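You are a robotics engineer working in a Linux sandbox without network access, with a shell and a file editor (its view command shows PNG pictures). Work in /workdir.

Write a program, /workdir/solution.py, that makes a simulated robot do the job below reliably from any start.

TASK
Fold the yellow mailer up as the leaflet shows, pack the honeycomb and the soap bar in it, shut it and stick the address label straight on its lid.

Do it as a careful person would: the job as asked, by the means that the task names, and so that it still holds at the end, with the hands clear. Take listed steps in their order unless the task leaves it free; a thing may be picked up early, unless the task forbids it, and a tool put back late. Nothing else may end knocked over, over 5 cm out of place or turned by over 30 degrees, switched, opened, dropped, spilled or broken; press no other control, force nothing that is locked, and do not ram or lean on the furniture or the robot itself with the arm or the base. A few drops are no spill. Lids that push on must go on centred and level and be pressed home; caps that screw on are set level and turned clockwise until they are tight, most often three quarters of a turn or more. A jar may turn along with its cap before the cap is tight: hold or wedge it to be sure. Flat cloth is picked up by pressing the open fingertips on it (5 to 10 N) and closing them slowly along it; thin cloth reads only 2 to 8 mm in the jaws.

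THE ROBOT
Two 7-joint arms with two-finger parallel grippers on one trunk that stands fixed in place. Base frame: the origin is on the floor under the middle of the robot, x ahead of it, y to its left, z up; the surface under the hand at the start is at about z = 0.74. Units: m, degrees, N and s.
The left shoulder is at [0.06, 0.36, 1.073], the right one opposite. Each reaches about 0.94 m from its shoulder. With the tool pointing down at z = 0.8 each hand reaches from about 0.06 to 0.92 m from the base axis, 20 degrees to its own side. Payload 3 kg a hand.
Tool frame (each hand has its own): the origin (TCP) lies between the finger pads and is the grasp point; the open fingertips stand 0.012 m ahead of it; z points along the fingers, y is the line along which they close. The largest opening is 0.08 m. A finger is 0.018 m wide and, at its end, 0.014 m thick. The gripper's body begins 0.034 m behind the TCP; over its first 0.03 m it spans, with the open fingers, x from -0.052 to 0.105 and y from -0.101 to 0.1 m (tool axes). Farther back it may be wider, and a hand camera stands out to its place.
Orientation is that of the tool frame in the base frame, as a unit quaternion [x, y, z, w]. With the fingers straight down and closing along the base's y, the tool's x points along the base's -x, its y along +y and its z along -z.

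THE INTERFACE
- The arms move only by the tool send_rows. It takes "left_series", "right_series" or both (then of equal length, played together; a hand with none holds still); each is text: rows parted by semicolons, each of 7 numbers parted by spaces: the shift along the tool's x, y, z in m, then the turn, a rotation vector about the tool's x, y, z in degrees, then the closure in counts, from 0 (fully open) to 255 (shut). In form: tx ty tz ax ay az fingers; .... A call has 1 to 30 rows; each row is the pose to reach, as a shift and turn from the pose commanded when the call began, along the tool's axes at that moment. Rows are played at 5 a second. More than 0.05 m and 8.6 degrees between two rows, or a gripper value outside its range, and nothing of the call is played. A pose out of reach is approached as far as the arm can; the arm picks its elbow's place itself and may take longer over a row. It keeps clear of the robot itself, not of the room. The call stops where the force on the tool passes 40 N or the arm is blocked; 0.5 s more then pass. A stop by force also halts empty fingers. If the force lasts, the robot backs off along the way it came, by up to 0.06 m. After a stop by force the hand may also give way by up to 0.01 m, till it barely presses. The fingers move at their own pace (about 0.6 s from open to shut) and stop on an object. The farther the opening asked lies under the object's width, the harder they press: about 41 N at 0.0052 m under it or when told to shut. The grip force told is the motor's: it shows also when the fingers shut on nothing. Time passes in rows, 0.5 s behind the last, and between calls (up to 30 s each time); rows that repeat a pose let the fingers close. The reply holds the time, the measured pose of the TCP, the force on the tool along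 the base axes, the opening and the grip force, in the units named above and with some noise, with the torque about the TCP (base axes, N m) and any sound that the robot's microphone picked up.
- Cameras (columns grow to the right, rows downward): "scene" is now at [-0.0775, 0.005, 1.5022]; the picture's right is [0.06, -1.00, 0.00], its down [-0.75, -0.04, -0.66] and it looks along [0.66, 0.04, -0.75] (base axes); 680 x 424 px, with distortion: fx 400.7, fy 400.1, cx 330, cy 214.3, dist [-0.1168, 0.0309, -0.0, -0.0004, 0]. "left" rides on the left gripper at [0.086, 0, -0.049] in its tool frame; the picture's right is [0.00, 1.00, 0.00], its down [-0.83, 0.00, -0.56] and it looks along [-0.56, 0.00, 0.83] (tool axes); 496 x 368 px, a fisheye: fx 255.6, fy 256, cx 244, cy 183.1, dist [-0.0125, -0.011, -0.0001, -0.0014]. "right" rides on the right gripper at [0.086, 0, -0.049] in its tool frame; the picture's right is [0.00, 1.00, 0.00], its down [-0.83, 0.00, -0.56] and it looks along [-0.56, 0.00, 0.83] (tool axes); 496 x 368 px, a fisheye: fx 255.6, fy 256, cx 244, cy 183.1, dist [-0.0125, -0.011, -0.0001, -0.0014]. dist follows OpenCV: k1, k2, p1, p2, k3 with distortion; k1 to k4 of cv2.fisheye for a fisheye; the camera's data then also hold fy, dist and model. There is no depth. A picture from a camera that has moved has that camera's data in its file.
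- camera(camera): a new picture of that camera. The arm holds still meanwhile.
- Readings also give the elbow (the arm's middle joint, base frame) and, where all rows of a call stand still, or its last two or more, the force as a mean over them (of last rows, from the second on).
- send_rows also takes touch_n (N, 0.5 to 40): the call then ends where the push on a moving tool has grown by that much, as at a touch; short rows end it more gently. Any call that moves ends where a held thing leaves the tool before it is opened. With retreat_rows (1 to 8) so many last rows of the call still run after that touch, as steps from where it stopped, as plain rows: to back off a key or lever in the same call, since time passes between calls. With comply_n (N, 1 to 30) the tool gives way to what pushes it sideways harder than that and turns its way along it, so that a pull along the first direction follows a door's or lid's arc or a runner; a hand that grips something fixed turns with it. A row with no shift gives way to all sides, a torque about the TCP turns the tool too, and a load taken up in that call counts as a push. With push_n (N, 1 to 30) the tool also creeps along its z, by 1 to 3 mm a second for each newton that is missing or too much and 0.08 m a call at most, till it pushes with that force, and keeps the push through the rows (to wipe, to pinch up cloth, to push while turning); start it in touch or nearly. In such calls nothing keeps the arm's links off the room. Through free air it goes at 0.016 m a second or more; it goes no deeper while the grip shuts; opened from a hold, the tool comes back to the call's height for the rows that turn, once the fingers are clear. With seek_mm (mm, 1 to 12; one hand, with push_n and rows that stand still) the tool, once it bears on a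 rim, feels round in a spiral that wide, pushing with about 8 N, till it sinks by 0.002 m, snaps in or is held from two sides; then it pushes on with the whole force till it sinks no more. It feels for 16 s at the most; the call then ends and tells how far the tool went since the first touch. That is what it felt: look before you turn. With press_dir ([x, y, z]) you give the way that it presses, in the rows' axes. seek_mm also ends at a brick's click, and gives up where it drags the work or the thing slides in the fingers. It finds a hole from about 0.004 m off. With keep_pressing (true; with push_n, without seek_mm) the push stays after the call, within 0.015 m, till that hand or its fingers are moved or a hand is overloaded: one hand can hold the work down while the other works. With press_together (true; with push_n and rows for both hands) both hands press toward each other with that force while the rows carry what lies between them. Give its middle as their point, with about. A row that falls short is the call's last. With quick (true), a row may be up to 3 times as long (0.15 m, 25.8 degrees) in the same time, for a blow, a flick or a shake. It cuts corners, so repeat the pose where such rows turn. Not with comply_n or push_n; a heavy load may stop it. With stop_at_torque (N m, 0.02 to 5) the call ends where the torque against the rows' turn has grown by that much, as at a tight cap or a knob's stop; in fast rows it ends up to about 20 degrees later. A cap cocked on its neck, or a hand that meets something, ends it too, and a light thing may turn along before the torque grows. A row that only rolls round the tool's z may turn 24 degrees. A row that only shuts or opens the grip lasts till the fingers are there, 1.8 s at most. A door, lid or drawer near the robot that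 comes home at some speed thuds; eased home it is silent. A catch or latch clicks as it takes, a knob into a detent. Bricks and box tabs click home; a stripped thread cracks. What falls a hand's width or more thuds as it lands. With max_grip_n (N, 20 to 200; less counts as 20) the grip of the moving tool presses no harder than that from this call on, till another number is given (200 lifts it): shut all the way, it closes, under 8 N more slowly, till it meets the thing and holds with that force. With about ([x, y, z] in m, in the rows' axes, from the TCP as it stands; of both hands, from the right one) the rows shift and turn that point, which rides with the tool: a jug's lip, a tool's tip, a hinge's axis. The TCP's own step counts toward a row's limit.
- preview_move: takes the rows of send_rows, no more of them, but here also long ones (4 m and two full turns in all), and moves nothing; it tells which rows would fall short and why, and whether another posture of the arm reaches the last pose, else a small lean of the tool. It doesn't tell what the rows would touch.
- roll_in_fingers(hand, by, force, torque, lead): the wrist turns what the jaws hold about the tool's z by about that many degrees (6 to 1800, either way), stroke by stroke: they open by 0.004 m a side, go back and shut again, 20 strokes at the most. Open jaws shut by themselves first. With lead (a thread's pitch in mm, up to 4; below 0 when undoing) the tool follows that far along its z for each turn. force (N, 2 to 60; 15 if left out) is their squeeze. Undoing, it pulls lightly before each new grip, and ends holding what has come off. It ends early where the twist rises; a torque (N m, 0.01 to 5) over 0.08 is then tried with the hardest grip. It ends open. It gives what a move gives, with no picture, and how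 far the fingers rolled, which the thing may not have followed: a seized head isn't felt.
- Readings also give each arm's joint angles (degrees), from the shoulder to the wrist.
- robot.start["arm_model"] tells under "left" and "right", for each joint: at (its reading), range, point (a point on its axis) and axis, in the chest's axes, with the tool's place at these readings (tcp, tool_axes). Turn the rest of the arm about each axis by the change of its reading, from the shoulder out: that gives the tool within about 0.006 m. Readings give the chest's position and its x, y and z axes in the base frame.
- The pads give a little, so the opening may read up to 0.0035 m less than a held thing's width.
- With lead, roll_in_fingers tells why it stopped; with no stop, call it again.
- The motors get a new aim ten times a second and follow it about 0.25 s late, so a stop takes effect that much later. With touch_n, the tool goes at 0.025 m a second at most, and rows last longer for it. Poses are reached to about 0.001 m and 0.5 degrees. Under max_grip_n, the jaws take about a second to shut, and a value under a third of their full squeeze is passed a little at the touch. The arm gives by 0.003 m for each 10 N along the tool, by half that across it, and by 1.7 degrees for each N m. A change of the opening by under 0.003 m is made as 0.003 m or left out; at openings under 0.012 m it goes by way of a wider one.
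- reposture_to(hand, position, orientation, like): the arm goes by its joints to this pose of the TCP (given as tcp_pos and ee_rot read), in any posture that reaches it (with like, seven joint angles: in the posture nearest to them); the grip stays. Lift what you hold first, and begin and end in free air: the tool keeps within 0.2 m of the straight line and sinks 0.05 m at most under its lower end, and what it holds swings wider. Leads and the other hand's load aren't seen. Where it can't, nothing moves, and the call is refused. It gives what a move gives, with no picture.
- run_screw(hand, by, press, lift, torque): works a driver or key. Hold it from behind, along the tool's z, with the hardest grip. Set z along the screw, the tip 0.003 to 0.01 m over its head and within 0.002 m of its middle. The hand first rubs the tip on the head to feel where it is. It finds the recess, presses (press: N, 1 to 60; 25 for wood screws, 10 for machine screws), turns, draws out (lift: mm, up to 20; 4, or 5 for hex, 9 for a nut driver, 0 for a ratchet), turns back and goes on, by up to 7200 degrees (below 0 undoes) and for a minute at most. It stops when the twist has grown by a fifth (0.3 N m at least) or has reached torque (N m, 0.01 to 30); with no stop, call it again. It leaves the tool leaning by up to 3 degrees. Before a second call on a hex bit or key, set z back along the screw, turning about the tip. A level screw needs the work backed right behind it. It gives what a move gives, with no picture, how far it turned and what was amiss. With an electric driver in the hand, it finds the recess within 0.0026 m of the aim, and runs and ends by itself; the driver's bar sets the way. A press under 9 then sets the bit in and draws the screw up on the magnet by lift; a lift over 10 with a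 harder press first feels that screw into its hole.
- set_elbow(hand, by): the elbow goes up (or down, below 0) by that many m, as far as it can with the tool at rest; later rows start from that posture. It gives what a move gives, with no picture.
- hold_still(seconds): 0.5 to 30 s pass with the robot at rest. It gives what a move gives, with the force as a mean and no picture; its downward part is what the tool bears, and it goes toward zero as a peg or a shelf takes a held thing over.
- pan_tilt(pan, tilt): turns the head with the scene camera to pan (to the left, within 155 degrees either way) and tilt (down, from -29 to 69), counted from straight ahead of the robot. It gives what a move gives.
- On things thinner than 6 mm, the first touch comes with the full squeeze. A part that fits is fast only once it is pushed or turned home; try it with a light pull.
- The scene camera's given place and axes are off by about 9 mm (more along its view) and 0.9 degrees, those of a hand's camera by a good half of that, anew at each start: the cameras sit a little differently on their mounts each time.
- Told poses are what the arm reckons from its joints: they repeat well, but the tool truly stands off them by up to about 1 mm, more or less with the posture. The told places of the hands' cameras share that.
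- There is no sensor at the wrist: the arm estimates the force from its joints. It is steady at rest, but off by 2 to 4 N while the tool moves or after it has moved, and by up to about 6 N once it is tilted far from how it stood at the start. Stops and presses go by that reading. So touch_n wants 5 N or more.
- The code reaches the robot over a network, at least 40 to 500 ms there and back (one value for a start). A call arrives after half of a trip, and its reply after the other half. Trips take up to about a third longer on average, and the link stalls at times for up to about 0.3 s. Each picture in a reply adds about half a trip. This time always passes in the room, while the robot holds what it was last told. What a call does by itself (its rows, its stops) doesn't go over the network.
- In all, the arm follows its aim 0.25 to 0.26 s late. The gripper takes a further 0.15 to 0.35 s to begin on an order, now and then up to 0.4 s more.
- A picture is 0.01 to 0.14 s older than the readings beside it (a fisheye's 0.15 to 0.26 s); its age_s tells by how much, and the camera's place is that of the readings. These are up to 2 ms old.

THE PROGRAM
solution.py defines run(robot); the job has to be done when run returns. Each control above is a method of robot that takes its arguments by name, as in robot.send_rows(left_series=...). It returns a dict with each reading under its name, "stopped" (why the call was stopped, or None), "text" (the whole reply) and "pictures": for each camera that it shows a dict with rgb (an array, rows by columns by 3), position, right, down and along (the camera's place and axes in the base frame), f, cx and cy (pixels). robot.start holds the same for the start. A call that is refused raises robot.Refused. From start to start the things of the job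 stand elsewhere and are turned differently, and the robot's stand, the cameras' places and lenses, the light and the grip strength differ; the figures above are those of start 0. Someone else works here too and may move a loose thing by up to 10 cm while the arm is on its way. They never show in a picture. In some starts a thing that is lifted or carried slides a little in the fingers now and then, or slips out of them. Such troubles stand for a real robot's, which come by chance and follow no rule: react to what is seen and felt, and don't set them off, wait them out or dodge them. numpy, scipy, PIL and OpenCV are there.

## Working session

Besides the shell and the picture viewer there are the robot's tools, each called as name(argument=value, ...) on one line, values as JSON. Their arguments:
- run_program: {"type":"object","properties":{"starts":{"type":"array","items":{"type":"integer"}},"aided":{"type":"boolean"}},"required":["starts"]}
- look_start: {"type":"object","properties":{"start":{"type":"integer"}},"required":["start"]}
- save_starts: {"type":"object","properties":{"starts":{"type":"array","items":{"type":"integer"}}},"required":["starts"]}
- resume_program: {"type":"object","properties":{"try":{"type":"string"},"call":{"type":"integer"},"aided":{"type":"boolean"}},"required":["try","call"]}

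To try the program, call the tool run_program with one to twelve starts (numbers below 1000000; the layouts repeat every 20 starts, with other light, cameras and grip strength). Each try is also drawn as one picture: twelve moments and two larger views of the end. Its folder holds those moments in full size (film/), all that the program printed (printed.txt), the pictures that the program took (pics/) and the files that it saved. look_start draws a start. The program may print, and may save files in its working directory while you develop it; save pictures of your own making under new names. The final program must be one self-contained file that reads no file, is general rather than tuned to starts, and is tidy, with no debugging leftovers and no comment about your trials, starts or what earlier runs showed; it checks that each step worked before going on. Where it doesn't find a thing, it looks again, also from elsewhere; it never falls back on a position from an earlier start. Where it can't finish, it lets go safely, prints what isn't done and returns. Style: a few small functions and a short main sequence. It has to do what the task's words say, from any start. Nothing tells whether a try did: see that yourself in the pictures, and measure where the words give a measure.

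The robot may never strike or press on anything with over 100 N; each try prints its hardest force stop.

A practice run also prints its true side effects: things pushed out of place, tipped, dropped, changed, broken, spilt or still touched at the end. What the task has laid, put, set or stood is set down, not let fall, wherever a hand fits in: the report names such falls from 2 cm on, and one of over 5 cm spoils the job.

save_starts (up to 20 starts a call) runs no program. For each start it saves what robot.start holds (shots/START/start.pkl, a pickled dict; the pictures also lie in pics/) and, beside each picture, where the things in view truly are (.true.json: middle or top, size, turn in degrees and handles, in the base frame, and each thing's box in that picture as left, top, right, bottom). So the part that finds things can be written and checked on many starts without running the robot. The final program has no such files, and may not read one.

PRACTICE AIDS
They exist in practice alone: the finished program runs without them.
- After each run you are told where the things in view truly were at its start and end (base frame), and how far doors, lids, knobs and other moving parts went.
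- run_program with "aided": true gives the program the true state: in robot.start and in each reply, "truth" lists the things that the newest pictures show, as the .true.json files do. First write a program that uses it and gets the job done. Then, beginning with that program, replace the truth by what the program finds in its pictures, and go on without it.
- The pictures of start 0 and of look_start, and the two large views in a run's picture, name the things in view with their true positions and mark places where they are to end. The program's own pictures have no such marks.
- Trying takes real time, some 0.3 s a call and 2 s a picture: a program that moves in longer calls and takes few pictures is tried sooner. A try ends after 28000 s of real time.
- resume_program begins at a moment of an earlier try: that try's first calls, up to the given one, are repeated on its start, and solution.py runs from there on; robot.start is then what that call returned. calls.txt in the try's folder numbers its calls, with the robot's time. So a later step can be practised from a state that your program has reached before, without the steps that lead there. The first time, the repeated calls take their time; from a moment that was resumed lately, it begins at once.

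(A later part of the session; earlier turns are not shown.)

```bash
cd /workdir && cat src/g_sides.py src/h_lid.py src/i_label.py src/m_main.py
```

```text
# ---------------------------------------------------------------- side walls

# A fingertip's way with a flap: the flap's angle, the spot (u, v) that it touches, the hand's bearing and
# lean, and the angle to which the flap's wall gives way.
FLAP_WAYS = {
    'back ear': [(-14, 139, 97, 0, 39, 65), (0, 139, 97, 0, 39, 65), (25, 139, 97, 0, 40, 72), (60, 133, 93, -20, 35, 74),
                 (90, 131, 90, -42, 26, 69), (115, 130, 90, -58, 24, 63), (135, 128, 90, -62, 25, 57), (153, 127, 90, -62, 28, 52)],
    'front ear': [(-15, 129, -104, -38, 28, 87), (145, 129, -104, -38, 28, 87)],
    'wing': [(-22, 123, 199, 18, 45, 89), (20, 116, 195, 18, 45, 89), (60, 111, 195, -5, 40, 89), (90, 108, 194, -30, 38, 89),
             (120, 105, 193, -50, 43, 89), (140, 108, 192, -57, 46, 89), (162, 118, 191, -65, 50, 89)],
}
ASIDE = tip((330, -30, 170), leaning(0, 10))


def fold_flap(arm, flap, wall=None):
    """A fingertip folds a flap far in and holds it there, so that it springs back to about square."""
    way = np.transpose(FLAP_WAYS[flap])

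    def finger(angle):
        u, v, toward, lean, yielded = (np.interp(angle, way[0], column) for column in way[1:])
        folds = {'front': wall or yielded, 'back': wall or yielded, 'lid': -7, f'right {flap}': angle}
        panel, axes = panel_poses(folds)[f'right {flap}'], leaning(toward, lean)
        outward = -panel.R[:, 2]
        return tip(panel.points((u, v, 0)) + outward * (np.abs(outward @ axes[:, :2]) @ (9, 14)), axes, 0)
    start, top = way[0, 0], way[0, -1]
    arm.go(finger(start).back(80))
    arm.set_elbow()
    arm.go(*map(finger, (start, *span(start, top, 10))), step=12)
    arm.rig.wait(6)
    arm.go(*map(finger, span(top, 65, 10)), finger(65).back(80), step=15)
    arm.rig.folds[f'{arm.name} {flap}'] = 88


def hold(slope):
    """Jaws on the top of the front wall, toward the hand's own side."""
    return wall_grip(55, 44, slope, 25) if slope < 89 else wall_grip(55, 50, slope, 25)


def way_onto(grip):
    """The open hand's way down to the front wall, clear of the lid."""
    upright = Pose(grip.p, hold(75).R)
    return [pose.jaws(36) for pose in (tip((190, -50, 200), leaning(0, 10)), upright.moved(0, 10, 80), upright.back(50), grip.back(20), grip)]


def grip_front_wall(arm):
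    way = way_onto(hold(arm.rig.folds['front']))
    arm.go(*way[:2])
    arm.set_elbow()
    arm.go(way[2], step=12)
    need_unmoved(arm.rig)
    arm.go(*way[3:], step=12)
    arm.jaws(0, 5)
    need_card(arm, 'front wall')


def leave_front_wall(arm):
    arm.jaws(36)
    for pose in way_onto(arm.here)[-2::-1]:
        arm.set_elbow()
        arm.go(pose, step=25)


def bring(rig, side):
    """Slides the mailer to where a hand (1 right, -1 left) can work beside it."""
    for _ in range(4):
        look(rig)
        if rig.box.distance(station(rig, side)) < 15:
            return
        grip_front_wall(rig.left)
        slide(rig, rig.left, station(rig, side))
        leave_front_wall(rig.left)
    raise Trouble('the mailer does not follow the hand')


def tipping(tilt):
    """The motion that lifts the mailer's front and leaves its back edge on the table."""
    return hinged(np.array([0, 63, 0]), U, -tilt)


def lift_side(arm):
    """The other hand tips the mailer back, so that a fingertip gets under the side flap.
    The fingertip folds the flap up while the mailer comes down again."""
    rig, holder = arm.rig, arm.rig.other(arm)
    grip, angles = holder.here, span(0, 80, 2.5)
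    tilts = np.interp(angles, (10, 40), (24, 0))

    def finger(angle, tilt=0, beyond=0):
        slope, reach = max(59, angle), 132 - angle / 20 + beyond
        edge = tipping(tilt).points((88.5 + reach * cos(angle), -24, 1.5 + reach * sin(angle)))
        axes = leaning(np.interp(angle, (30, 65), (0, -20)), 31)
        return tip(edge - 17 * np.array([cos(slope), 0, sin(slope)]), axes, 0, (-9, -14, 12))
    arm.go(finger(0, 24, 25).moved(w=70))
    arm.set_elbow()
    holder.go(*[tipping(tilt) * grip for tilt in span(0, 24, 3)], step=10)
    arm.go(finger(0, 24, 25), finger(0, 24, 8).moved(w=-4), finger(0, 24), step=8)
    rig.go({holder: [tipping(tilt) * grip for tilt in tilts], arm: list(map(finger, angles, tilts))})
    rig.wait(3)
    arm.go(*map(finger, span(80, 20, 10)), finger(20, 0, 25), step=20)


def fold_ears(rig, arm, *ears):
    holder = rig.other(arm)
    bring(rig, arm.side)
    grip_front_wall(holder)
    for ear in ears:
        upright = ear == 'front ear' and rig.folds['front'] > 87
        if ear == 'front ear' and not upright:
            holder.go(hold(87))
        fold_flap(arm, ear, 90 if upright else None)
    holder.go(hold(rig.folds['front']))
    leave_front_wall(holder)
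    need_folded(rig, {f'{arm.name} back ear': 72})


def heel(behind=0, w=31, gap=None):
    """Jaws astride the front wall's end, so deep that the hand's body leans on the folded back ear."""
    return Pose((80, behind - 60.3, w), astride(96, 10), gap)


def prop_walls(rig):
    """Props both walls upright with the right hand."""
    left, right = rig.arms
    grip_front_wall(left)
    rig.go({left: [wall_grip(55, 44, 90, 25)], right: [heel(30, 150, 77), heel(30, 100)]})
    right.set_elbow()
    right.go(heel(30, 50), step=10)
    right.go(heel(30, 36), heel(15, 33), heel(), step=3)
    right.jaws(0, 6)
    need_card(right, 'front wall')
    leave_front_wall(left)
    rig.box, _ = sight(rig, mailer_views(rig, 'scene', 'left'), {**rig.folds, 'front': 91, 'back': 89})


def roller(inner, outer=90):
    """Open jaws about the side flap, whose inner and outer wall rise at these angles from the outside."""
    def toward(angle):
        return np.array([cos(angle), 0, sin(angle)])
    tilt, depth = np.interp(inner, (150, 180, 230, 270), (28, 22, 8, 0)), np.interp(inner, (180, 240), (44, 39))
    pad = (88.5, 0, 1.5) + 63 * toward(outer) + 7 * toward((outer + inner) / 2) + depth * toward(inner) + 1.5 * toward(inner - 90)
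    if inner < 180 - tilt:
        pad += 14 * toward(-tilt)
    gap = 60 if inner <= 150 else (90.5 - pad[0]) / cos(tilt) + np.interp(inner, (150, 170), (16, 0))
    return tip(pad + gap / 2 * toward(-tilt), turn(V, tilt) @ leaning(-90), gap)


def pinch(w, gap=None, twist=0):
    return tip((85.5, 0, w), leaning(twist - 90), gap)


def roll_in(arm):
    """Rolls the inner wall in over the ears, and kneads it against the outer one while its tabs scrape over the base."""
    arm.go(roller(30, 30).moved(30), roller(30, 30))
    arm.go(*[roller(inner, np.interp(inner, (30, 60, 100, 130, 150), (30, 52, 72, 85, 88))) for inner in span(30, 150, 12)], step=15, **LOOSE)
    for start, end in ((150, 180), (180, 210), (210, 240), (240, 255), (255, 270)):
        arm.go(*map(roller, span(start, end, 5)), roller(end), step=5, **LOOSE)
    for _ in range(12):
        if arm.opening < 13:
            return
        arm.go(*[pinch(23, arm.opening + 6)] * 4, step=3, **LOOSE)
        arm.jaws(0, 15, **LOOSE)
    raise Trouble('the inner wall is jammed')


def press_rim(arm, give):
    if arm.lag[2] < give:
        arm.feel(arm.here.moved(w=-18), give, 1.5)
    arm.rig.wait(2)


def press_home(arm):
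    """Draws the front wall from under the rim and presses on the rim with the palm until both tabs click.
    Jaws that are twisted a little keep the tabs over their slots without gripping the walls."""
    rig, holder = arm.rig, arm.rig.other(arm)
    for give, slope in ((8, 88), (9, 87), (10, 86), (11, 86), (11, 85)):
        arm.jaws(22, **LOOSE)
        arm.go(pinch(25), *[pinch(25, 11.5)] * 6, step=3, **LOOSE)
        arm.go(pinch(24, None, 12), turn_step=2, **LOOSE)
        holder.go(*[hinged(np.array([0, -61.5, 1.5]), U, share * (holder.here.slope - slope)) * holder.here for share in (0.3, 0.6, 1)], **LOOSE)
        press_rim(arm, give)
        if rig.clicks >= 2:
            break
        arm.jaws(0, 5, **LOOSE)
    arm.jaws(24, **LOOSE)
    need(rig.clicks >= 2, 'the tabs of the side wall do not click home')
    press_rim(arm, 11)
    arm.go(pinch(22, 30, 12), pinch(24), pinch(80), step=12)
    arm.go(pinch(110).moved(120, -30), ASIDE)


def close_side(arm):
    arm.rig.clicks = 0
    lift_side(arm)
    roll_in(arm)
    press_home(arm)
    arm.rig.folds.update({f'{arm.name} {panel}': 90 for panel in ('outer wall', 'rim', 'inner wall')}, front=89.5, back=88)


def close_left_side(rig):
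    bring(rig, -1)
    prop_walls(rig)
    close_side(rig.left)
    rig.right.go(*[heel(0, 34, 77)] * 4, heel(0, 90), tip((200, -55, 170), leaning(0, 10)), step=25)


def close_right_side(rig):
    bring(rig, 1)
    grip_front_wall(rig.left)
    close_side(rig.right)
    leave_front_wall(rig.left)
# ---------------------------------------------------------------- packing and shutting

PLACES = {'honeycomb': (-25, 22), 'soap bar': (29, 25.5)}  # u, and how low the fingertips get
HINGE = np.array([0, 62.5, 64])
# The open hand that shuts the lid: the lid's slope, how far along it the rear fingertip lies, the jaws' slope and gap.
LID_WAY = [(112, 108, 105, 80), (95, 108, 102, 80), (75, 100, 102, 80), (50, 90, 102, 80), (50, 90, 103, 59), (46, 90, 89, 51),
           (42, 90, 78, 43.5), (36, 90, 66, 36), (28, 90, 58, 36), (21, 90, 52, 37), (20, 92, 75, 44), (17, 92, 85, 60),
           (10, 92, 90, 70), (4, 92, 90, 70), (0, 92, 90, 70), (-1.5, 92, 90, 70)]


def carrier(u, v, w):
    return tip((-u, v, w), leaning(-90))


def lies_inside(rig, name):
    """Looks into the mailer for a good's colour."""
    rig.left.go(carrier(-200, -30, 150), carrier(0, -10, 150).jaws(80))
    view = rig.view('left', rig.box.p, 220, 18)
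    rig.left.go(carrier(-200, -30, 150))
    floor = view.shadow([rig.box.points(solid) for solid in block((160, 120, 25))])
    return np.sum(floor & opened(view.green if name == 'soap bar' else view.orange, 2)) > 500


def pack(rig, name):
    arm, (u, depth) = rig.left, PLACES[name]
    bring(rig, -1)
    rest(rig, rig.right)
    if lies_inside(rig, name):
        return
    rest(rig, arm)
    good, lean = pick(rig, name, look_for_good(rig, name))
    try:
        arm.go(good_grip(arm, good, name, lean, 28), carrier(-230, -20, 40), step=20)
        need_unmoved(rig)
        arm.go(carrier(-200, -20, 95), carrier(u, -20, 95), carrier(u, 5, 95), step=20)
        arm.go(carrier(u, 5, depth + 4), touch_n=12)
    except Trouble:
        if holds(arm, name):
            arm.go(arm.here.moved(w=110 - arm.here.p[2]), carrier(-230, -20, 95), good_grip(arm, good, name, lean, 40), step=20)
            release_good(arm, good_grip(arm, good, name, lean))
        raise
    release_good(arm, carrier(u, 5, depth))
    need(lies_inside(rig, name), f'the {name} is not in the mailer')


def tuck_grip(u, lean, slope=98, bend=0, press=0, gap=None):
    """Jaws on the tuck flap, which is bent forward from a lid at slope."""
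    return Pose(HINGE + u * U + (120 - press) * rising(slope) + 40 * rising(slope - bend), astride(slope - bend, lean), gap)


def hold_tuck(arm, u, lean):
    """Grips the tuck flap from above and presses the mailer on the table with it."""
    above = tuck_grip(u, lean, gap=80).moved(0, 8, 60)
    arm.go(above.moved(130, -30), above)
    arm.set_elbow()
    need_unmoved(arm.rig)
    arm.go(tuck_grip(u, lean), step=15)
    for gap in (60, 42, 30, 17, 8):
        arm.jaws(gap, 1)
    arm.jaws(0)
    need_card(arm, 'tuck flap')
    arm.go(tuck_grip(u, lean, press=2))


def fold_wings(rig):
    bring(rig, -1)
    hold_tuck(rig.left, 35, 15)
    fold_flap(rig.right, 'wing')
    rig.left.jaws(48)
    rig.left.go(rig.left.here.moved(0, 7, 50), rig.left.here.moved(170, -23, 50))
    hold_tuck(rig.right, 10, 10)
    fold_flap(rig.left, 'wing')


def lid_hand(lid, along, slope, gap):
    return tip(HINGE + along * rising(lid) + 1.5 * rising(lid + 90), astride(slope), gap, (0, -gap / 2, 12))


def shut_lid(rig):
    """The left hand presses on the rim; the right creases the tuck flap, steers it in and presses the lid down."""
    left, right = rig.arms

    def bend_tuck(start, end):
        right.go(*[tuck_grip(10, 10, np.interp(bend, (0, 65, 120), (98, 105, 130)), bend, 1) for bend in span(start, end, 10)], step=10)
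    left.go(tip((152, 0, 130), leaning(0, 40)), tip((92, 0, 72), leaning(0, 40)), step=20)
    left.set_elbow()
    need(left.feel(tip((92, 0, 52), leaning(0, 40)), 3.5), 'the rim is not under the fingertip')
    right.low_elbow = False
    bend_tuck(0, 120)
    rig.wait(6)
    bend_tuck(120, 70)
    right.jaws(33)
    right.go(right.here.moved(*45 * rising(35)))
    right.low_elbow = True
    right.go(right.here.moved(w=90), lid_hand(*LID_WAY[0]).moved(0, -10, 70))
    right.set_elbow()
    for row in LID_WAY:
        right.go(*[lid_hand(*row)] * 3, step=12 if row[3] == 80 else 4, **LOOSE)
        need(row[0] < 8 or length(right.lag) < 5, 'the lid is caught on its way down')
    rig.wait(5)
    right.go(lid_hand(20, 92, 90, 70), step=5)
    left.go(left.here.back(60), step=15)
    rig.folds.update(lid=91, tuck=90)
    need_folded(rig, {'lid': 72})




# ---------------------------------------------------------------- the label

ON_LID = Pose((18, 0, 65))  # as the leaflet shows it
LABEL_POSTURE = [-40, 60, 60, 110, -50, 80, -40]
AWAY = tip((560, 330, 600), leaning())


def label_ways(arm, lean):
    """Poses with the jaws on the label's near left corner, in the label's frame: how to get under it,
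    peel it off, carry it, lay it down far edge first, and slide out from under it."""
    def grip(slope, out=20):
        axes = turn(U, 90 - slope) @ turn(V, -lean) @ leaning(0 if arm.side > 0 else 180)
        return tip((-35, -16.7, 0) + out * rising(slope), axes)
    under = grip(60).moved(0, -4.3, -20)
    return {'over': [under.moved(0, -25, 140)],
            'under': [under.moved(v=-22).jaws(34), under.moved(v=-13)],
            'take': [under, grip(60)],
            'peel': [grip(slope) for slope in (66, 73, 80, 73, 66, 60) * 6],
            'lift': [grip(80).moved(0, 10, 40), grip(80).moved(0, 30, 110)],
            'bring': [grip(80).moved(0, 56, 110), grip(80).moved(0, 56, 75)],
            'lay': [grip(45 + angle * 35 / 81).moved(*66.7 * (V + rising(angle))) for angle in span(86, 0, 5)],
            'leave': [grip(45, 45)]}


def reach_for_label(rig, label):
    """Takes a hand over the label that can go all the way. Returns its arm and its ways."""
    reach = length(label.points((-35, -17, 0))[:2] - rig.left.shoulder)
    choices = [(rig.left, np.interp(reach, (750, 810), (10, 25))), (rig.right, 20)]
    for arm, lean in choices[::1 if reach < 840 else -1] + [(rig.left, 22), (rig.left, 35), (rig.right, 10)]:
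        ways = label_ways(arm, lean)
        if arm is rig.left:
            rig.right.go(rig.right.at(on_table(0, 0), AWAY))
        stages = [arm.local(label * pose) for pose in (*ways['over'], ways['under'][0].moved(v=-20), *ways['lift'])]
        stages += [arm.local(rig.box * ON_LID * ways[name][-1]) for name in ('bring', 'lay')]
        if arm.swing_to(stages[0].moved(100, 40, 40), LABEL_POSTURE) and arm.can_follow(stages):
            arm.go(stages[0])
            return arm, ways
        swing_out(rig.left)
        swing_out(rig.right)
    raise Trouble('the label is out of reach')


def peel(arm, poses):
    """Rocks the gripped corner under a light pull until the feeder lets go of the label."""
    lift = 3
    for pose in poses:
        arm.go(arm.local(pose.moved(w=lift)), step=4)
        lift += 3 + min(0, arm.lag[2])
        if lift > 15:
            return
    raise Trouble('the label does not come off its feeder')


def follow(arm, frame, poses, step):
    arm.go(*[arm.local(frame * pose) for pose in poses], step=step)


def find_label_closely(rig):
    """Returns the arm that is to take the label, its ways and where the label lies."""
    look(rig)
    rest(rig)
    rough = look_for_label(rig)
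    arm, ways = reach_for_label(rig, rough)
    label = find_label(rig.view(arm.name, rough.p, 170, LABEL_HEIGHT))
    need(label and label.distance(rough) < 25, 'the label is not where it was')
    return arm, ways, label


def lay_label(arm, ways, lid):
    """Lays the label on the lid; the other hand pins it down while the jaws slide off it."""
    holder = arm.rig.other(arm)
    follow(arm, lid, ways['bring'], 20)
    follow(arm, lid, ways['lay'], 6)
    holder.go(holder.at(lid, tip((250, 83, 200), leaning(30, 15), 0)))
    holder.set_elbow()
    holder.go(*[holder.at(lid, tip(spot, leaning(60, 35))) for spot in ((155, 83, 80), (5, 33, 60), (5, 33, 12))], step=25)
    holder.feel(holder.here.moved(w=-22), 3.5)
    arm.jaws(12)
    follow(arm, lid, ways['leave'], 3)
    arm.go(arm.here.moved(0, -40, 80))
    rest(arm.rig, arm)


def dab_label(arm, lid):
    """Presses the label on, from its middle outward."""
    for u, v in ((0, 0), (35, 0), (35, -35), (0, -35), (-35, -35), (-35, 0), (-35, 35), (0, 35), (35, 35)):
        spot = arm.at(lid, tip((u, v, 0), leaning()))
        arm.go(arm.here.moved(w=20), spot.moved(w=20), spot.moved(w=5), step=15)
        arm.go(*[spot.moved(w=-3)] * 2, step=2)


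def stick_label(rig):
    arm, ways, label = persist(rig, find_label_closely)
    follow(arm, label, ways['under'], 20)
    follow(arm, label, ways['take'], 6)
    arm.jaws(0, 5)
    peel(arm, [label * pose for pose in ways['peel']])
    follow(arm, label, ways['lift'], 15)
    rig.box = glance(rig)
    lay_label(arm, ways, rig.box * ON_LID)
    dab_label(rig.other(arm), rig.box * ON_LID)
    need_folded(rig, {'lid': 72})
    rest(rig)
    lid = rig.box * ON_LID
    label = seek(rig, 'label', find_label, lid.p, 170, ON_LID.p[2])
    need(length(label.p - lid.p) < 12 and abs(wrap(label.yaw - lid.yaw, 90)) < 6, 'the label is not straight on the lid')
# ---------------------------------------------------------------- the job

def steps():
    return [('find the things', survey),
            ('make room', lambda rig: persist(rig, park_goods)),
            ('lift the front wall', lambda rig: persist(rig, take_front_wall, tries=7)),
            ('fold the front and back walls', fold_walls),
            ('fold the left ears', lambda rig: persist(rig, fold_ears, rig.left, 'back ear', 'front ear', tries=2)),
            ('fold the right back ear', lambda rig: persist(rig, fold_ears, rig.right, 'back ear', tries=2)),
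            ('close the left side', lambda rig: persist(rig, close_left_side, tries=2)),
            ('fold the last ear', lambda rig: persist(rig, fold_ears, rig.right, 'front ear', tries=2)),
            ('close the right side', lambda rig: persist(rig, close_right_side, tries=2)),
            ('pack the honeycomb', lambda rig: persist(rig, pack, 'honeycomb')),
            ('pack the soap bar', lambda rig: persist(rig, pack, 'soap bar')),
            ('fold the wings', lambda rig: persist(rig, fold_wings, tries=2)),
            ('shut the lid', shut_lid),
            ('stick the label on', stick_label)]


def run(robot):
    rig, todo = Rig(robot), steps()
    try:
        while todo:
            todo[0][1](rig)
            todo.pop(0)
    except (Trouble, robot.Refused) as trouble:
        print(f'Stopped: {trouble}. Not done:', ', '.join(name for name, _ in todo))
        let_go(rig)
```

```bash
cd /workdir && cat src/z_debug.py; cat dev/st.sh dev/lg.sh dev/sq.sh
```

```text
# ---------------------------------------------------------------- dev only
import pickle, base64, sys, traceback, time
SHORT={'front wall':'F','back wall':'B','left front ear':'lfe','right front ear':'rfe','left back ear':'lbe','right back ear':'rbe','left outer wall':'Lo','left wall top':'Lt','left inner wall':'Li','right outer wall':'Ro','right wall top':'Rt','right inner wall':'Ri','lid':'lid','left lid wing':'lw','right lid wing':'rw','tuck flap':'tuck'}
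D={'rig':None,'n':0,'log':None,'prev':{}}
def log(*a):
    if D['log'] is None: D['log']=open('log.txt','w')
    print(*a,file=D['log'],flush=True)
def ints(x,k=0): return ','.join('%.*f'%(k,v) for v in x)
def where():
    skip={'call','where','send','go','jaws','wait','picture','view','run','_run','persist','step','<listcomp>','<dictcomp>','feel','wrapped','set_elbow','play','rise'}
    return '<'.join(['%s:%d'%(f.name,f.lineno) for f in traceback.extract_stack()[::-1] if f.name not in skip|{'<lambda>','swing_to','slide','press_rim'} and 'solution' in f.filename][:1])
class Spy:
    def __init__(s,r):
        s._r=r; s.start=dict(r.start); s.Refused=r.Refused
        s.start.setdefault('arm_model',{'left':{'point':[[.06,.36,0]]},'right':{'point':[[.06,-.36,0]]}})
    def __getattr__(s,name):
        def call(**kw):
            flush(); D['n']+=1
            try: r=getattr(s._r,name)(**kw)
            except s._r.Refused as e: log(D['n'],name,where(),'REFUSED',e); raise
            D['pending']=(D['n'],name,where(),r)
            if name!='send_rows': flush()
            return r
        return call
def flush():
    if not D.get('pending'): return
    n,name,wh,r=D.pop('pending'); rig=D['rig']; s='%d %s %s'%(n,{'send_rows':'','hold_still':'wait'}.get(name,name),wh)
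    if 'left_tcp_pos' in r and name!='hold_still':
        keep=rig.reply; rig.reply=r
        open('q.txt','a').write('%d %s %s '%(n,name[:5],wh or '-')+' '.join('%s e%.0f'%(ints(a.reading('joint angles')),1000*a.reading('elbow')[2]) for a in rig.arms)+'\n')
        for a in rig.arms:
            q=a.reading('joint angles'); lim=np.minimum(q-[-164,-99,-164,6,-164,-33,-209],[164,99,164,174,164,179,119]-q)
            if name=='send_rows' and not r['stopped'] and np.abs(a.lag-D['prev'].get(a,0)).max()>1.6: s+=' %slag(%s)'%(a.name[0],ints(a.lag)); D['prev'][a]=a.lag
            if lim.min()<3 or q[5]<8 or a.name+' hand out of reach' in r.get('text',''): s+=' %sq(%s)'%(a.name[0],ints(q))
            if abs(a.opening-D['prev'].get(a.name,0))>1.5: s+=' %so=%.1f'%(a.name[0],a.opening); D['prev'][a.name]=a.opening
        rig.reply=keep
    T={t['name']:t for t in r.get('truth',[])}; D.setdefault('T',{}).update(T); D['now']=T
    for k,v in SHORT.items():
        t=T.get('yellow mailer '+k)
        if t and abs(t['now']-D['prev'].get(v,0))>1.9: s+=' %s=%.0f'%(v,t['now']); D['prev'][v]=t['now']
    for sd in ('left','right'):
        a=[T.get('yellow mailer %s %s'%(sd,k)) for k in ('outer wall','wall top','inner wall')]
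        if all(a) and a[2]['now']>70:
            c=np.cumsum([x['now'] for x in a]); e=np.array([88.5+cos(c)@(63,7,61.5),1.5+sin(c)@(63,7,61.5),c[0]])
            if np.abs(e-D['prev'].get('t'+sd,0)).max()>0.35: s+=' tab(%s)'%ints(e,1); D['prev']['t'+sd]=e
    m=T.get('yellow mailer')
    if m:
        e=np.r_[rig.box.inverse().points(np.array(m['centre'])*1000),wrap(m['yaw']-rig.box.yaw),m['tilt']]
        if np.abs(e-D['prev'].get('e',0)).max()>1.5: s+=' box(%s)'%ints(e); D['prev']['e']=e
    for k in ('honeycomb','soap bar','address label','label feeder'):
        t=T.get(k)
        if t:
            c=np.r_[np.array(t['centre'])*1000,t['yaw'],t['tilt']]
            if np.abs(c-D['prev'].setdefault(k,c)).max()>2.5:
                D['prev'][k]=c; B=on_table(m['centre'][0]*1000,m['centre'][1]*1000,m['yaw']) if m else rig.box
                s+=' %s(%s)'%(k[:5],ints([*B.inverse().points(c[:3]),wrap(c[3]-B.yaw),c[4]]))
    ex=[l for l in r.get('text','').split('\n') if l and not l.startswith(('t:','left_','right_','chest','head','left joints allow','right joints allow','stops so far','picture'))]
    if ex and name!='camera': s+=' ! '+' / '.join(ex)[:260]
    log(s)
def wrap_fn(owner,name,after):
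    f=getattr(owner,name) if owner else globals()[name]
    def wrapped(*a,**k):
        try: r=f(*a,**k)
        except Trouble as e:
            flush()
            if not getattr(e,'seen',0): e.seen=1; log('TROUBLE',e,where())
            raise
        after(r,*a); return r
    setattr(owner,name,wrapped) if owner else globals().update({name:wrapped})
wrap_fn(Rig,'__init__',lambda r,rig,robot:(D.update(rig=rig),restore(rig)))
wrap_fn(Rig,'send',lambda r,*a:flush())
wrap_fn(None,'need',lambda *a:None)
def err(name,P):
    t=D.get('T',{}).get(name)
    return '' if not t else 'err %s %.1f'%(ints(P.p[:2]-np.array(t['centre'][:2])*1000,1),wrap(P.yaw-t['yaw'],180))
wrap_fn(None,'sight',lambda r,rig,cams,*a:log('  sight',len(cams),ints([*r[0].p[:2],r[0].yaw],1),err('yellow mailer',r[0]),ints([r[1][k] for k in ('back','lid') if k in r[1]]),'share %.2f'%D['share']))
wrap_fn(None,'crease_angle',lambda r,*a:log('  crease',a[3],r))
wrap_fn(None,'locate',lambda r,*a:D.update(share=r[1]))
wrap_fn(None,'fit_good',lambda r,v,name,*a:log('  good',name,r and (ints([*r.p[:2],r.yaw]),err(name,r)),round(D['share'],2)))
wrap_fn(None,'find_label',lambda r,*a:log('  label',r and (ints([*r.p[:2],r.yaw]),err('address label',r)),round(D['share'],2)))
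wrap_fn(None,'fit',lambda r,*a:D.update(left=r[1]))
wrap_fn(None,'camera_mounts',lambda r,*a:log('  calib',err('yellow mailer',r[1]),'left %.2f'%D['left'],*[k[0]+'('+ints(m.p)+';'+ints(turn_vector(np.eye(3),m.R),1)+')' for k,m in r[0].items()]))
wrap_fn(None,'measure_table',lambda r,rig:log('  table',rig.edge,rig.left_end,round(rig.feeder_side)))
def plain(x):
    if isinstance(x,Pose): return ('P',x.p.tolist(),x.R.tolist(),None if x.gap is None else float(x.gap))
    if isinstance(x,dict): return {k:plain(v) for k,v in x.items()}
    return x.tolist() if hasattr(x,'tolist') else x
def unplain(x):
    if isinstance(x,tuple) and x[:1]==('P',): return Pose(x[1],np.array(x[2]),x[3])
    return {k:unplain(v) for k,v in x.items()} if isinstance(x,dict) else x
def dump(rig): return plain({'rig':{k:v for k,v in vars(rig).items() if k not in('robot','reply','arms','left','right')},'aims':{a.name:a.aim for a in rig.arms}})
def restore(rig):
    if STATE:
        D['n'],s=min(((n,unplain(s)) for n,s in STATE),key=lambda x:sum(a.aim.distance(x[1]['aims'][a.name]) for a in rig.arms)); vars(rig).update(s['rig'])
        for a in rig.arms: a.low_elbow=True
        for a in rig.arms: a.aim=s['aims'][a.name]
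_steps=steps
def steps():
    def mk(i,f):
        def step(rig):
            log('STEP',i,D['n'],'t%.0f'%rig.reply['t'],'real%.0f'%(time.time()-T0)); open('states.txt','a').write(repr((i,D['n'],dump(rig)))+'\n')
            if i>LAST: raise SystemExit
            try: f(rig)
            except Trouble as e:
                print('step',i,'call',D['n'],e)
                if HALT: raise SystemExit
                raise
        return step
    return [(n,mk(i,f)) for i,(n,f) in enumerate(_steps()+[('end',lambda rig:None)]) if i>=FIRST]
_run=run; T0=time.time()
def run(robot):
    try: _run(Spy(robot))
    except SystemExit: pass
#!/bin/bash
# status of all starts of a batch
for d in /workdir/runs/$1_start*; do echo "== $(basename $d) $(grep STEP $d/log.txt | tail -1) $(grep -o 'addre([^)]*)' $d/log.txt | tail -1) $(grep -o ' lid=[-0-9]*' $d/log.txt | tail -1)"
awk '{ if ($1 ~ /^[0-9]+$/) n=$1; if ($1=="STEP") s=$2; if ($1=="TROUBLE") print "  s" s, n, substr($0,9,170) }' $d/log.txt; done
#!/bin/bash
# lg.sh RUN [from call] [to call]: informative lines of a log
awk -v a=${2:-0} -v b=${3:-99999} '{ if ($1 ~ /^[0-9]+$/) n=$1; if (n>=a && n<=b) print }' /workdir/runs/$1*/log.txt | sed -E 's/<[a-z_:0-9<>]*//; s/ set_elbow/ e/; s/ \(the readings.*//; s/; the commanded.*//; s/out of reach, approached as far as the arm can/OOR/' | { [ -n "$NOQ" ] && sed -E 's/ [lr]q\([^)]*\)//g' || cat; } | grep -Ev '^[0-9]+ +(wait|camera|e)? *[a-z_:<0-9]* *$' | cut -c1-${W:-170}
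#!/bin/bash
# squeezed log on one line
NOQ=1 W=130 /workdir/dev/lg.sh "$@" | sed -E 's/ (! |\/ )stopped in row.*/ !S/; s/ +[a-z_]+:[0-9]+//; s/! heard: //' | tr '\n' ';'; echo
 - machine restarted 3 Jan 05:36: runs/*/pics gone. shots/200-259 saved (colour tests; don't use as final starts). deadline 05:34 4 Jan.
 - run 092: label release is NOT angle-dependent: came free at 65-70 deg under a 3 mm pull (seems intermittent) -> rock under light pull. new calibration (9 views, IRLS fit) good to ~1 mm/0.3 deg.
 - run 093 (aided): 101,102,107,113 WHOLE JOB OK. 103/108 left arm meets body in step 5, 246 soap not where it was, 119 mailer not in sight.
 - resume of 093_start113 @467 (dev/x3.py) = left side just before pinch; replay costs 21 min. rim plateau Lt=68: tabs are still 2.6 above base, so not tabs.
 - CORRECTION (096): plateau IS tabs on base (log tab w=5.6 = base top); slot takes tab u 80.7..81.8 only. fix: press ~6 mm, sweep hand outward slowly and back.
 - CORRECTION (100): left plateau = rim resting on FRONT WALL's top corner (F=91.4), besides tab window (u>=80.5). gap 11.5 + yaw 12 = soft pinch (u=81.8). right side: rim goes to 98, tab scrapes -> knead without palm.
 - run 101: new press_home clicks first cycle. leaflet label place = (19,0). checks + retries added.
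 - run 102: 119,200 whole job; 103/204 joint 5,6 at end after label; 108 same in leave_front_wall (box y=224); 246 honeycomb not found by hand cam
```

```bash
cd /workdir && cat dev/k2.py; cat dev/x2.py; ls runs | tail -12
```

```text
"""offline IK on src poses (mm)"""
import pickle,glob,json,numpy as np
from scipy.spatial.transform import Rotation as Rot
exec(''.join(open(f).read() for f in sorted(glob.glob('/workdir/src/[a-i]_*.py'))))
AM=pickle.load(open('/workdir/shots/0/start.pkl','rb'))['arm_model']; CH=np.array([0,0,1.073])
LO,HI=np.array(AM['left']['range']).T
ARR={h:[np.array(AM[h][k],float) for k in ('at','point','axis','tcp','tool_axes')] for h in ('left','right')}
def rodr(a,t):
    K=np.array([[0,-a[2],a[1]],[a[2],0,-a[0]],[-a[1],a[0],0]]); return np.eye(3)+np.sin(t)*K+(1-np.cos(t))*K@K
def fk(h,q):
    at_,P,A,tcp,TA=ARR[h]; R=np.eye(3); t=np.zeros(3); T=[]
    for i in range(7):
        ax=R@A[i]; ax=ax/np.linalg.norm(ax); pt=R@P[i]+t; Q=rodr(ax,np.radians(q[i]-at_[i])); R=Q@R; t=Q@(t-pt)+pt; T.append((pt+CH,ax))
    return R@tcp+t+CH,R@TA.T,T
def ik(h,q,P,n=30):
    q=np.array(q,float); p,R=P.p/1000,P.R
    for _ in range(n):
        a,A,T=fk(h,q); e=np.r_[p-a,Rot.from_matrix(R@A.T).as_rotvec()*0.3]
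        if np.linalg.norm(e)<2e-4: break
        J=np.array([np.r_[np.cross(ax,a-pt),ax*0.3] for pt,ax in T]).T
        for _ in range(3):
            d=np.degrees(J.T@np.linalg.solve(J@J.T+1e-5*np.eye(6),e)); bad=((q>=HI)&(d>0))|((q<=LO)&(d<0))
            if not bad.any(): break
            J[:,bad]=0
        q=np.clip(q+d*min(1,20/max(1e-9,np.abs(d).max())),LO,HI)
    return q,np.linalg.norm(e)*1000
def track(h,q,path):
    out=[]; a=path[0]
    for b in path:
        rv=turn_vector(a.R,b.R); n=int(max(length(b.p-a.p)/25,length(rv)/8))+1
        for i in range(1,n+1):
            q,e=ik(h,q,Pose(a.p+(b.p-a.p)*i/n,a.R@turn(rv,i/n)),8); out.append(np.r_[q,e,1000*fk(h,q)[2][3][0]])
        a=b
    return np.array(out)
def judge(h,like,path):
    q,e=ik(h,like,path[0],60)
    if e>2: return -99,'--'
    Q=track(h,q,path); m=np.minimum(Q[:,:7]-LO,HI-Q[:,:7]).min(0); m[5]=min(m[5],Q[:,5].min()); err=Q[:,7].max()
    return (m.min() if err<1.5 else -err),'j%d%3.0f%s ez%.0f'%(m.argmin()+1,m.min(),'!%.0f'%err if err>1.5 else '',Q[:,10].min())
def layouts():
    for i in range(20):
        T={}
        for f in glob.glob('/workdir/shots/%d/pics/*.true.json'%i): T.update({t['name']:t for t in json.load(open(f))['things']})
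        yield i,T
def exp(rig):
    rig.box=station(rig,-1)
    rest(rig)
    label = look_for_label(rig)
    arm, ways = reach_for_label(rig, label)
    log('ARM',arm.name,ints(arm.reading('joint angles')))
    def go(frame, poses, step):
        arm.go(*[arm.local(frame * pose) for pose in poses], step=step); flush(); t=D['T']['address label']; log('   ',ints(arm.lag,1),t['foot_top_z'],t['tilt'],D['T']['label feeder']['tilt'])
    seen = find_label(rig.view(arm.name, label.p, 170, LABEL_HEIGHT))
    go(seen, ways['under'], 20)
    go(seen, ways['take'], 6)
    arm.jaws(0, 5)
    for p in ways['peel'][:-2]: go(seen,[p.moved(w=3)],4)
    go(seen, ways['peel'][-2:], 4)
    need(arm.lag[2] > -3, 'the label does not come off its feeder')
    go(seen, ways['lift'], 15)
def steps(): return [('s',survey),('exp',exp)]
102_start200
102_start204
102_start246
103_start108
104_start108
104_start205
104_start209
104_start210
104_start211
104_start212
104_start214
104_start246
```

```bash
cd /workdir && W=330 dev/lg.sh 104_start246 915 999 | head -50; grep -n STEP runs/104_start246/log.txt | tail -2; tail -1 runs/104_start246/states.txt | cut -c1-900
```

```text
  sight 3 524.1,103.8,-91.1 err 0.1,-0.2 -0.1 92,68 share 0.92
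  crease lid 96
STEP 13 921 t1484 real2667
922  look:720 box(-0,-0,1,0,0)
  sight 3 523.9,104.0,-91.1 err -0.1,-0.0 -0.1 91,78 share 0.92
932 reposture_to swing_out:606
935 reposture_to swing_out:606
  label ('323,-259,-63', 'err -3.2,-0.8 -0.2') 0.96
939 reposture_to reach_for_label:1285
940 preview_move can_follow:488 ! left hand would fall short: row 2 (row 2: the arm would meet the other arm; short by 0.072 m and 0.0 degrees; another posture of the arm reaches the last pose)
941 reposture_to swing_out:606
942 reposture_to swing_out:606
943 reposture_to reach_for_label:1285 rq(-23,-56,14,172,-153,-29,38)
944 preview_move can_follow:488 ! right hand would fall short: row 1, 2, 3, 4, 5, 6 (row 1: the arm would meet the robot's body; short by 0.079 m and 0.0 degrees; another posture of the arm reaches the last pose)
945 reposture_to swing_out:606 rq(-23,-56,14,172,-153,-29,38)
946 reposture_to swing_out:606
948 reposture_to reach_for_label:1285
949 preview_move can_follow:488 ! left hand would fall short: row 2 (row 2: the arm would meet the robot's body; short by 0.035 m and 0.0 degrees; another posture of the arm reaches the last pose)
950 reposture_to swing_out:606
951 reposture_to swing_out:606
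953 reposture_to reach_for_label:1285 lq(-23,-27,88,142,-32,6,33)
954 preview_move can_follow:488 ! left hand would fall short: row 2, 5, 6 (row 2: the arm would meet the robot's body; short by 0.025 m and 0.0 degrees; another posture of the arm reaches the last pose)
955 reposture_to swing_out:606
956 reposture_to swing_out:606
957 reposture_to reach_for_label:1285 rq(-19,-47,-0,170,-153,-31,27)
958 preview_move can_follow:488 ! right hand would fall short: row 1, 2, 3, 4, 5, 6 (row 1: the arm would meet the robot's body; short by 0.012 m and 0.0 degrees; another posture of the arm reaches the last pose)
959 reposture_to swing_out:606 rq(-19,-47,-0,170,-154,-32,27)
960 reposture_to swing_out:606
961  let_go:689 lo=14.9
963  let_go:689 ro=79.9
967 reposture_to swing_out:606
970 reposture_to swing_out:606
  sight 3 524.0,103.8,-91.0 err -0.0,-0.2 -0.0 91,73 share 0.92
980  rest:599 rlag(-1,1,0)
981 reposture_to swing_out:606
984 reposture_to swing_out:606
  label ('323,-259,-63', 'err -3.1,-0.8 -0.2') 0.96
987  reach_for_label:1282 rlag(-1,-1,-0)
988 reposture_to reach_for_label:1285
989 preview_move can_follow:488 ! left hand would fall short: row 2, 6 (row 2: the arm would meet the other arm; short by 0.068 m and 0.0 degrees; another posture of the arm reaches the last pose)
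990 reposture_to swing_out:606
991 reposture_to swing_out:606
992 reposture_to reach_for_label:1285 rq(-23,-56,14,172,-153,-29,37)
993 preview_move can_follow:488 ! right hand would fall short: row 1, 2, 3, 4, 5, 6 (row 1: the arm would meet the robot's body; short by 0.08 m and 0.0 degrees; another posture of the arm reaches the last pose)
994 reposture_to swing_out:606 rq(-23,-56,14,172,-153,-29,37)
995 reposture_to swing_out:606
997 reposture_to reach_for_label:1285
998 preview_move can_follow:488 ! left hand would fall short: row 2 (row 2: the arm would meet the robot's body; short by 0.035 m and 0.0 degrees; another posture of the arm reaches the last pose)
999 reposture_to swing_out:606
949:STEP 12 869 t1394 real2475
1004:STEP 13 921 t1484 real2667
(13, 921, {'rig': {'box': ('P', [524.0951668239287, 103.83358955143177, 740.0], [[-0.018822150618941658, 0.9998228476315582, 0.0], [-0.9998228476315582, -0.018822150618941658, 0.0], [0.0, 0.0, 1.0]], None), 'clicks': 2, 'mounts': {'left': ('P', [4.9595356388880605, -3.459462833757879, -0.40973566911670267], [[0.999981651570043, -0.003560299501447182, 0.004901100969078715], [0.0035370639150574326, 0.9999825038886937, 0.004741423347426928], [-0.0049178961060506315, -0.004724000842370959, 0.9999767487866562]], None), 'right': ('P', [-2.7780479015414934, 1.3621974614340369, 4.395474750694323], [[0.9999706309093985, -0.005933306864395046, -0.0048511017627119145], [0.005955513484547849, 0.9999717952495986, 0.0045760861475829745], [0.004823813615246008, -0.004604842554057051, 0.999977762876384]], None), 'scene': ('P', [26.915272448379273, 19.28278794743895, 5.952814177893759], [[0.9999492842665
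```

```bash
cd /workdir && dev/sq.sh 104_start209 215 400; ls runs/104_start209 runs/104_start209/film
```

```text
216 B=63 lfe=90;218 F=69;220 rlag(-1,2,1) F=62;221 ro=35.8;228 rlag(0,2,-1);  sight 3 562.6,79.6,-90.1 err -0.4,-0.4 -0.1 66,-2 share 0.91;  crease left back ear 92;STEP 5 238 t345 real718;239 box(-0,0,1,0,0);  sight 3 562.7,79.5,-90.1 err -0.3,-0.5 -0.1 66,-2 share 0.92;247 lo=36.0;  sight 1 563.0,78.9,-90.0 err 0.0,-1.1 0.0 69,-7 share 0.81;255 lo=2.9;256 box(-0,2,2,0,0);258 lo=35.8;  sight 3 561.5,208.1,-90.3 err -0.5,-0.9 -0.3 65,0 share 0.91;274 box(-1,0,1,0,0);  sight 1 561.3,205.9,-90.0 err -0.7,-3.1 -0.0 70,-6 share 0.83;281 lo=2.9;282 ro=0.0;283 rbe=48 box(-1,1,3,0,0);285 B=76 rbe=81;287 B=68 rbe=124;289 B=60 rbe=156;291 rbe=93;296 lo=35.8 box(-1,1,1,0,0);  sight 3 562.5,208.3,-90.4 err -0.5,-0.7 -0.4 61,0 share 0.91;  crease right back ear 88;STEP 6 312 t439 real857;  sight 3 562.5,208.3,-90.4 err -0.5,-0.7 -0.4 61,0 share 0.91;  sight 1 562.5,207.1,-90.3 err -0.5,-1.9 -0.3 69,-14 share 0.83;328 lo=2.9 rbe=91;329 box(-0,1,3,0,1);331 lo=35.8 box(-0,2,1,0,0);  sight 3 561.2,78.5,-90.1 err -0.8,-0.5 -0.1 63,-0 share 0.91;  sight 1 561.3,78.0,-90.1 err -0.7,-1.0 -0.1 70,-15 share 0.81;355 lo=2.9;356 ro=77.4 F=83 B=62;358 F=88;361 llag(-2,3,2) rlag(-1,1,5) F=86 B=79 rbe=87 box(-4,8,3,3,1);362 llag(-1,1,2) rlag(1,5,3) F=89 B=92 box(-3,3,2,1,0);364 ro=3.8 rfe=-4;365 lo=36.0 F=92 B=90;  sight 2 564.3,79.3,-89.0 err 0.3,-1.7 1.0 92,-1 share 0.74;377 lo=0.0 box(-2,-0,2,-1,0);379 B=87 Ro=2 box(-2,5,28,-1,25);380 llag(1,2,1) box(0,4,28,-1,25);382 llag(-2,1,2) rlag(1,3,4) rfe=-1 rbe=91 Lo=60 Lt=8 Li=7 box(-1,-0,3,-1,1);384 e Lt=6;385 Lo=83;386 e Li=5;388 Lo=44 Lt=1 Li=1;390 lo=59.9;398 Lo=90 Lt=44 Li=13;400 llag(-0,1,4) lo=55.3 Lt=66 Li=17;
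runs/104_start209:
calls.txt
film
film.png
log.txt
pics
printed.txt
q.txt
solution.py
states.txt

runs/104_start209/film:
00_0s.png
01_42s.png
02_68s.png
03_119s.png
04_163s.png
05_257s.png
06_343s.png
07_381s.png
08_437s.png
09_515s.png
10_636s.png
11_740s.png
```

```bash
cd /workdir && NOQ=1 W=200 dev/lg.sh 104_start209 398 440; echo ------; for s in 205 210 212; do n=$(grep "STEP 6" runs/104_start$s/log.txt | cut -d' ' -f3); m=$(grep "STEP 7" runs/104_start$s/log.txt | cut -d' ' -f3); echo "== $s"; NOQ=1 W=200 dev/lg.sh 104_start$s $n $m | grep -E "roll_in|press_home|lift_side" | sed -E 's/ +[a-z_]+:[0-9]+//' | tr '\n' ';'; echo; done
```

```text
398  roll_in:1086 Lo=90 Lt=44 Li=13
400  roll_in:1088 llag(-0,1,4) lo=55.3 Lt=66 Li=17
402  roll_in:1088 lo=46.4 Li=49
403  roll_in:1088 lo=30.4 B=83 lbe=89 Lo=88 Lt=63 Li=85 tab(50.3,17.1,87.6) box(1,1,2,-1,0) ! stopped in row 7 (left hand): the held thing left the tool
404  roll_in:1088 llag(1,1,0) Li=88 tab(52.2,15.5,88.2) box(-1,-0,2,-2,1)
405  roll_in:1088 lo=20.5 Lo=90 Lt=66 Li=99 tab(66.1,8.0,89.9)
406  roll_in:1088 lo=13.1 Li=112 tab(79.0,6.0,90.0) ! stopped in row 4 (left hand): the held thing left the tool
407  roll_in:1088 lo=9.5 Li=115 tab(81.9,5.9,90.2)
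408  press_home:1108 lo=22.0 Lt=62 Li=108 tab(71.1,7.6,89.4)
409  press_home:1109 lo=10.3 Li=117 tab(80.9,6.3,90.4)
410  press_home:1110 tab(81.9,6.3,90.4)
411  press_home:1111 F=90 rfe=4 box(1,-1,2,-3,0)
413  press_home:1112 llag(-1,1,2)
414  press_home:1112 rlag(-0,1,3)
415  press_home:1112 llag(-1,1,6)
417  press_home:1112 llag(-1,1,8)
420  press_home:1108 lo=22.1 F=88 Lt=59 Li=112 tab(73.3,7.4,89.7)
421  press_home:1109 llag(0,1,-0) lo=12.1 rfe=0 Li=117 tab(78.3,6.7,90.2) box(-1,-4,2,-2,0)
422  press_home:1110 Li=119 tab(81.3,6.5,90.4)
425  press_home:1112 llag(1,1,3)
426  press_home:1112 Lt=61
427  press_home:1112 llag(1,1,5) Lt=64 Li=115 tab(80.9,6.1,90.4)
429  press_home:1112 llag(0,1,8) Lt=67 Li=112
430  press_home:1112 Lt=69 Li=110 tab(80.2,5.5,90.4)
432  press_home:1115 tab(81.9,5.3,90.4)
433  press_home:1108 llag(0,1,10) lo=22.9 Lt=65 Li=107 tab(73.6,6.7,89.5)
434  press_home:1109 llag(0,0,-0) lo=12.4 Li=112 tab(77.6,6.3,89.9)
435  press_home:1110 Li=116 tab(80.8,6.1,90.4)
437 e press_home:1111 Lt=63
438  press_home:1112 tab(81.7,6.2,90.3)
439  press_home:1112 llag(0,1,2) F=86 tab(81.3,6.1,90.4)
------
== 205
400 lo=0.0;402 B=87 rfe=-2 Ro=2 box(-1,3,27,-1,24);405 lfe=89 Lo=58 Lt=9 Li=7 box(-1,-2,2,-1,1);406 e Lt=7 Li=5;408 rlag(-1,-2,5) Lo=81;411 Lo=44 Lt=2 Li=1;413 lo=59.9;421 Lo=90 Lt=43 Li=13;423 llag(-1,-1,3) lo=54.2 Lt=66 Li=18;425 lo=46.4 Li=48;427 lo=29.2 B=82 Li=81 tab(49.6,14.9,90.1) ! stopped in row 7 (left hand): the held thing left the tool;428 llag(-0,0,0) Lt=68 tab(51.8,13.7,89.8) box(0,-0,2,-1,0);429 lo=18.2 Li=98 tab(68.2,7.1,89.8);430 lo=10.3 Li=111 tab(80.6,5.6,90.0) ! stopped in row 4 (left hand): the held thing left the tool;431 tab(81.3,5.6,90.0);432 lo=22.1 Lt=65 Li=106 tab(72.5,6.8,89.6);433 lo=11.3 rlag(-1,0,4) Li=114 tab(81.7,5.8,90.1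);434 lo=13.0;435 F=88;438 llag(-1,0,3);440 llag(-1,0,5);442 llag(-1,0,7) Lt=67 tab(82.0,5.7,90.1);443 Li=111;444 wait Lt=71 Li=109 tab(81.9,5.3,89.9);446 lo=21.8 Lt=67 Li=106 tab(74.8,6.3,89.6);447 llag(-0,-0,-0) lo=11.9 Li=112 tab(80.5,5.8,90.0);448 Li=114 tab(82.0,5.8,90.1);449 box(0,-2,2,0,0);450 llag(-0,0,2);452 llag(-0,0,4);455 llag(-0,1,7) Li=111;456 Lt=70 Li=110 tab(81.9,5.3,90.0);457 llag(-0,1,10) Lt=73 Li=108;458 wait Lt=80 Li=100 tab(82.0,4.2,89.7) ! heard: click, click;459 lo=24.1 B=88 tab(80.8,4.4,89.6);460 Lt=89 Li=92 tab(81.9,3.1,90.3);462 llag(-2,1,12);464 llag(-0,1,0) lo=30.1 tab(80.9,3.3,89.5);
== 210
402 lo=0.0;404 Ro=2 box(0,4,28,-1,25);406 e B=88;407 lfe=89 Lo=58 Lt=9 Li=7 box(0,-1,2,-1,1);408 e Lt=7;410 Lo=80 Li=5;413 Lo=43 Lt=2 Li=1;415 lo=60.1;423 Lo=90 Lt=42 Li=14;424 e Li=12;425 lo=54.4 Lt=66 Li=21;427 lo=45.3 rbe=95 Lt=71 Li=48;429 lo=28.3 Li=80 tab(52.9,12.8,89.5) box(1,1,2,-1,0);430 lo=20.6 Li=93 tab(66.2,7.4,89.5);431 lo=13.3 B=83 lbe=90 rbe=92 Lt=68 Li=106 tab(76.6,5.9,89.7) box(-1,-0,2,-1,1) ! stopped in row 4 (left hand): the held thing left the tool;432 lo=10.8 rlag(-1,1,4) Li=111 tab(80.7,5.6,90.0);433 lo=22.1 Lt=66 Li=104 tab(72.3,6.8,89.4);434 lo=12.2 Li=111 tab(80.4,5.7,90.0);435 tab(82.0,5.7,90.1);436 F=89 rfe=-1;438 llag(0,-1,2);440 llag(0,0,4);442 llag(0,0,7) Lt=69;443 Li=109 tab(81.9,5.3,90.0);444 llag(0,-0,9) Lt=74 Li=107;445 wait B=87 Lt=80 Li=100 tab(81.9,4.2,89.7) ! heard: click, click;446 lo=24.6 tab(80.8,4.3,89.6) box(0,-2,2,-1,0);447 Lt=89 Li=91 tab(81.9,3.1,90.4);449 llag(-1,-0,12);451 llag(1,-0,-1) lo=30.6 tab(80.9,3.2,89.5);
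== 212
421 lo=0.0;423 Ro=2 box(-0,4,27,-0,24);426 lfe=88 Lo=57 Lt=8 Li=7 box(1,-2,2,-0,0);427 e rbe=91 Lt=6;428 e Li=5;429 Lo=81;432 Lo=43 Lt=1 Li=1;434 lo=59.9;442 Lo=90 Lt=43 Li=13;444 lo=54.8 Lt=66 Li=21;446 lo=45.9 Lt=70 Li=50;448 lo=29.6 Li=81 tab(52.8,12.9,89.6);449 lo=20.4 Li=94 tab(66.3,7.4,89.5);450 llag(-2,-2,-0) lo=12.6 lbe=90 Li=104 tab(76.5,5.7,89.6);451 lo=22.2 Lt=67 Li=101 tab(69.7,7.2,89.2);452 llag(0,-1,-1) lo=11.5 Li=110 tab(80.6,5.6,90.0);453 tab(82.0,5.6,90.0);454 llag(-1,-2,0) rfe=0 box(1,-3,4,-0,2);455 F=88 B=84 box(1,-3,2,-0,0);457 llag(-1,-1,2);458 Lt=70;459 llag(-1,-1,5) tab(82.0,5.2,90.0);460 Lt=73 Li=107;461 llag(-1,-1,8) Lt=77 Li=104 tab(82.0,4.6,89.9);462 Lt=80 Li=100 tab(82.0,4.2,89.7) ! heard: click, click;463 wait B=87;464 lo=24.1 tab(80.9,4.3,89.6);465 llag(-2,-0,9) Lt=90 Li=91 tab(81.9,3.0,90.2);467 llag(-2,-0,12);469 llag(0,-2,-1) lo=30.0 tab(80.8,3.2,89.5);
```

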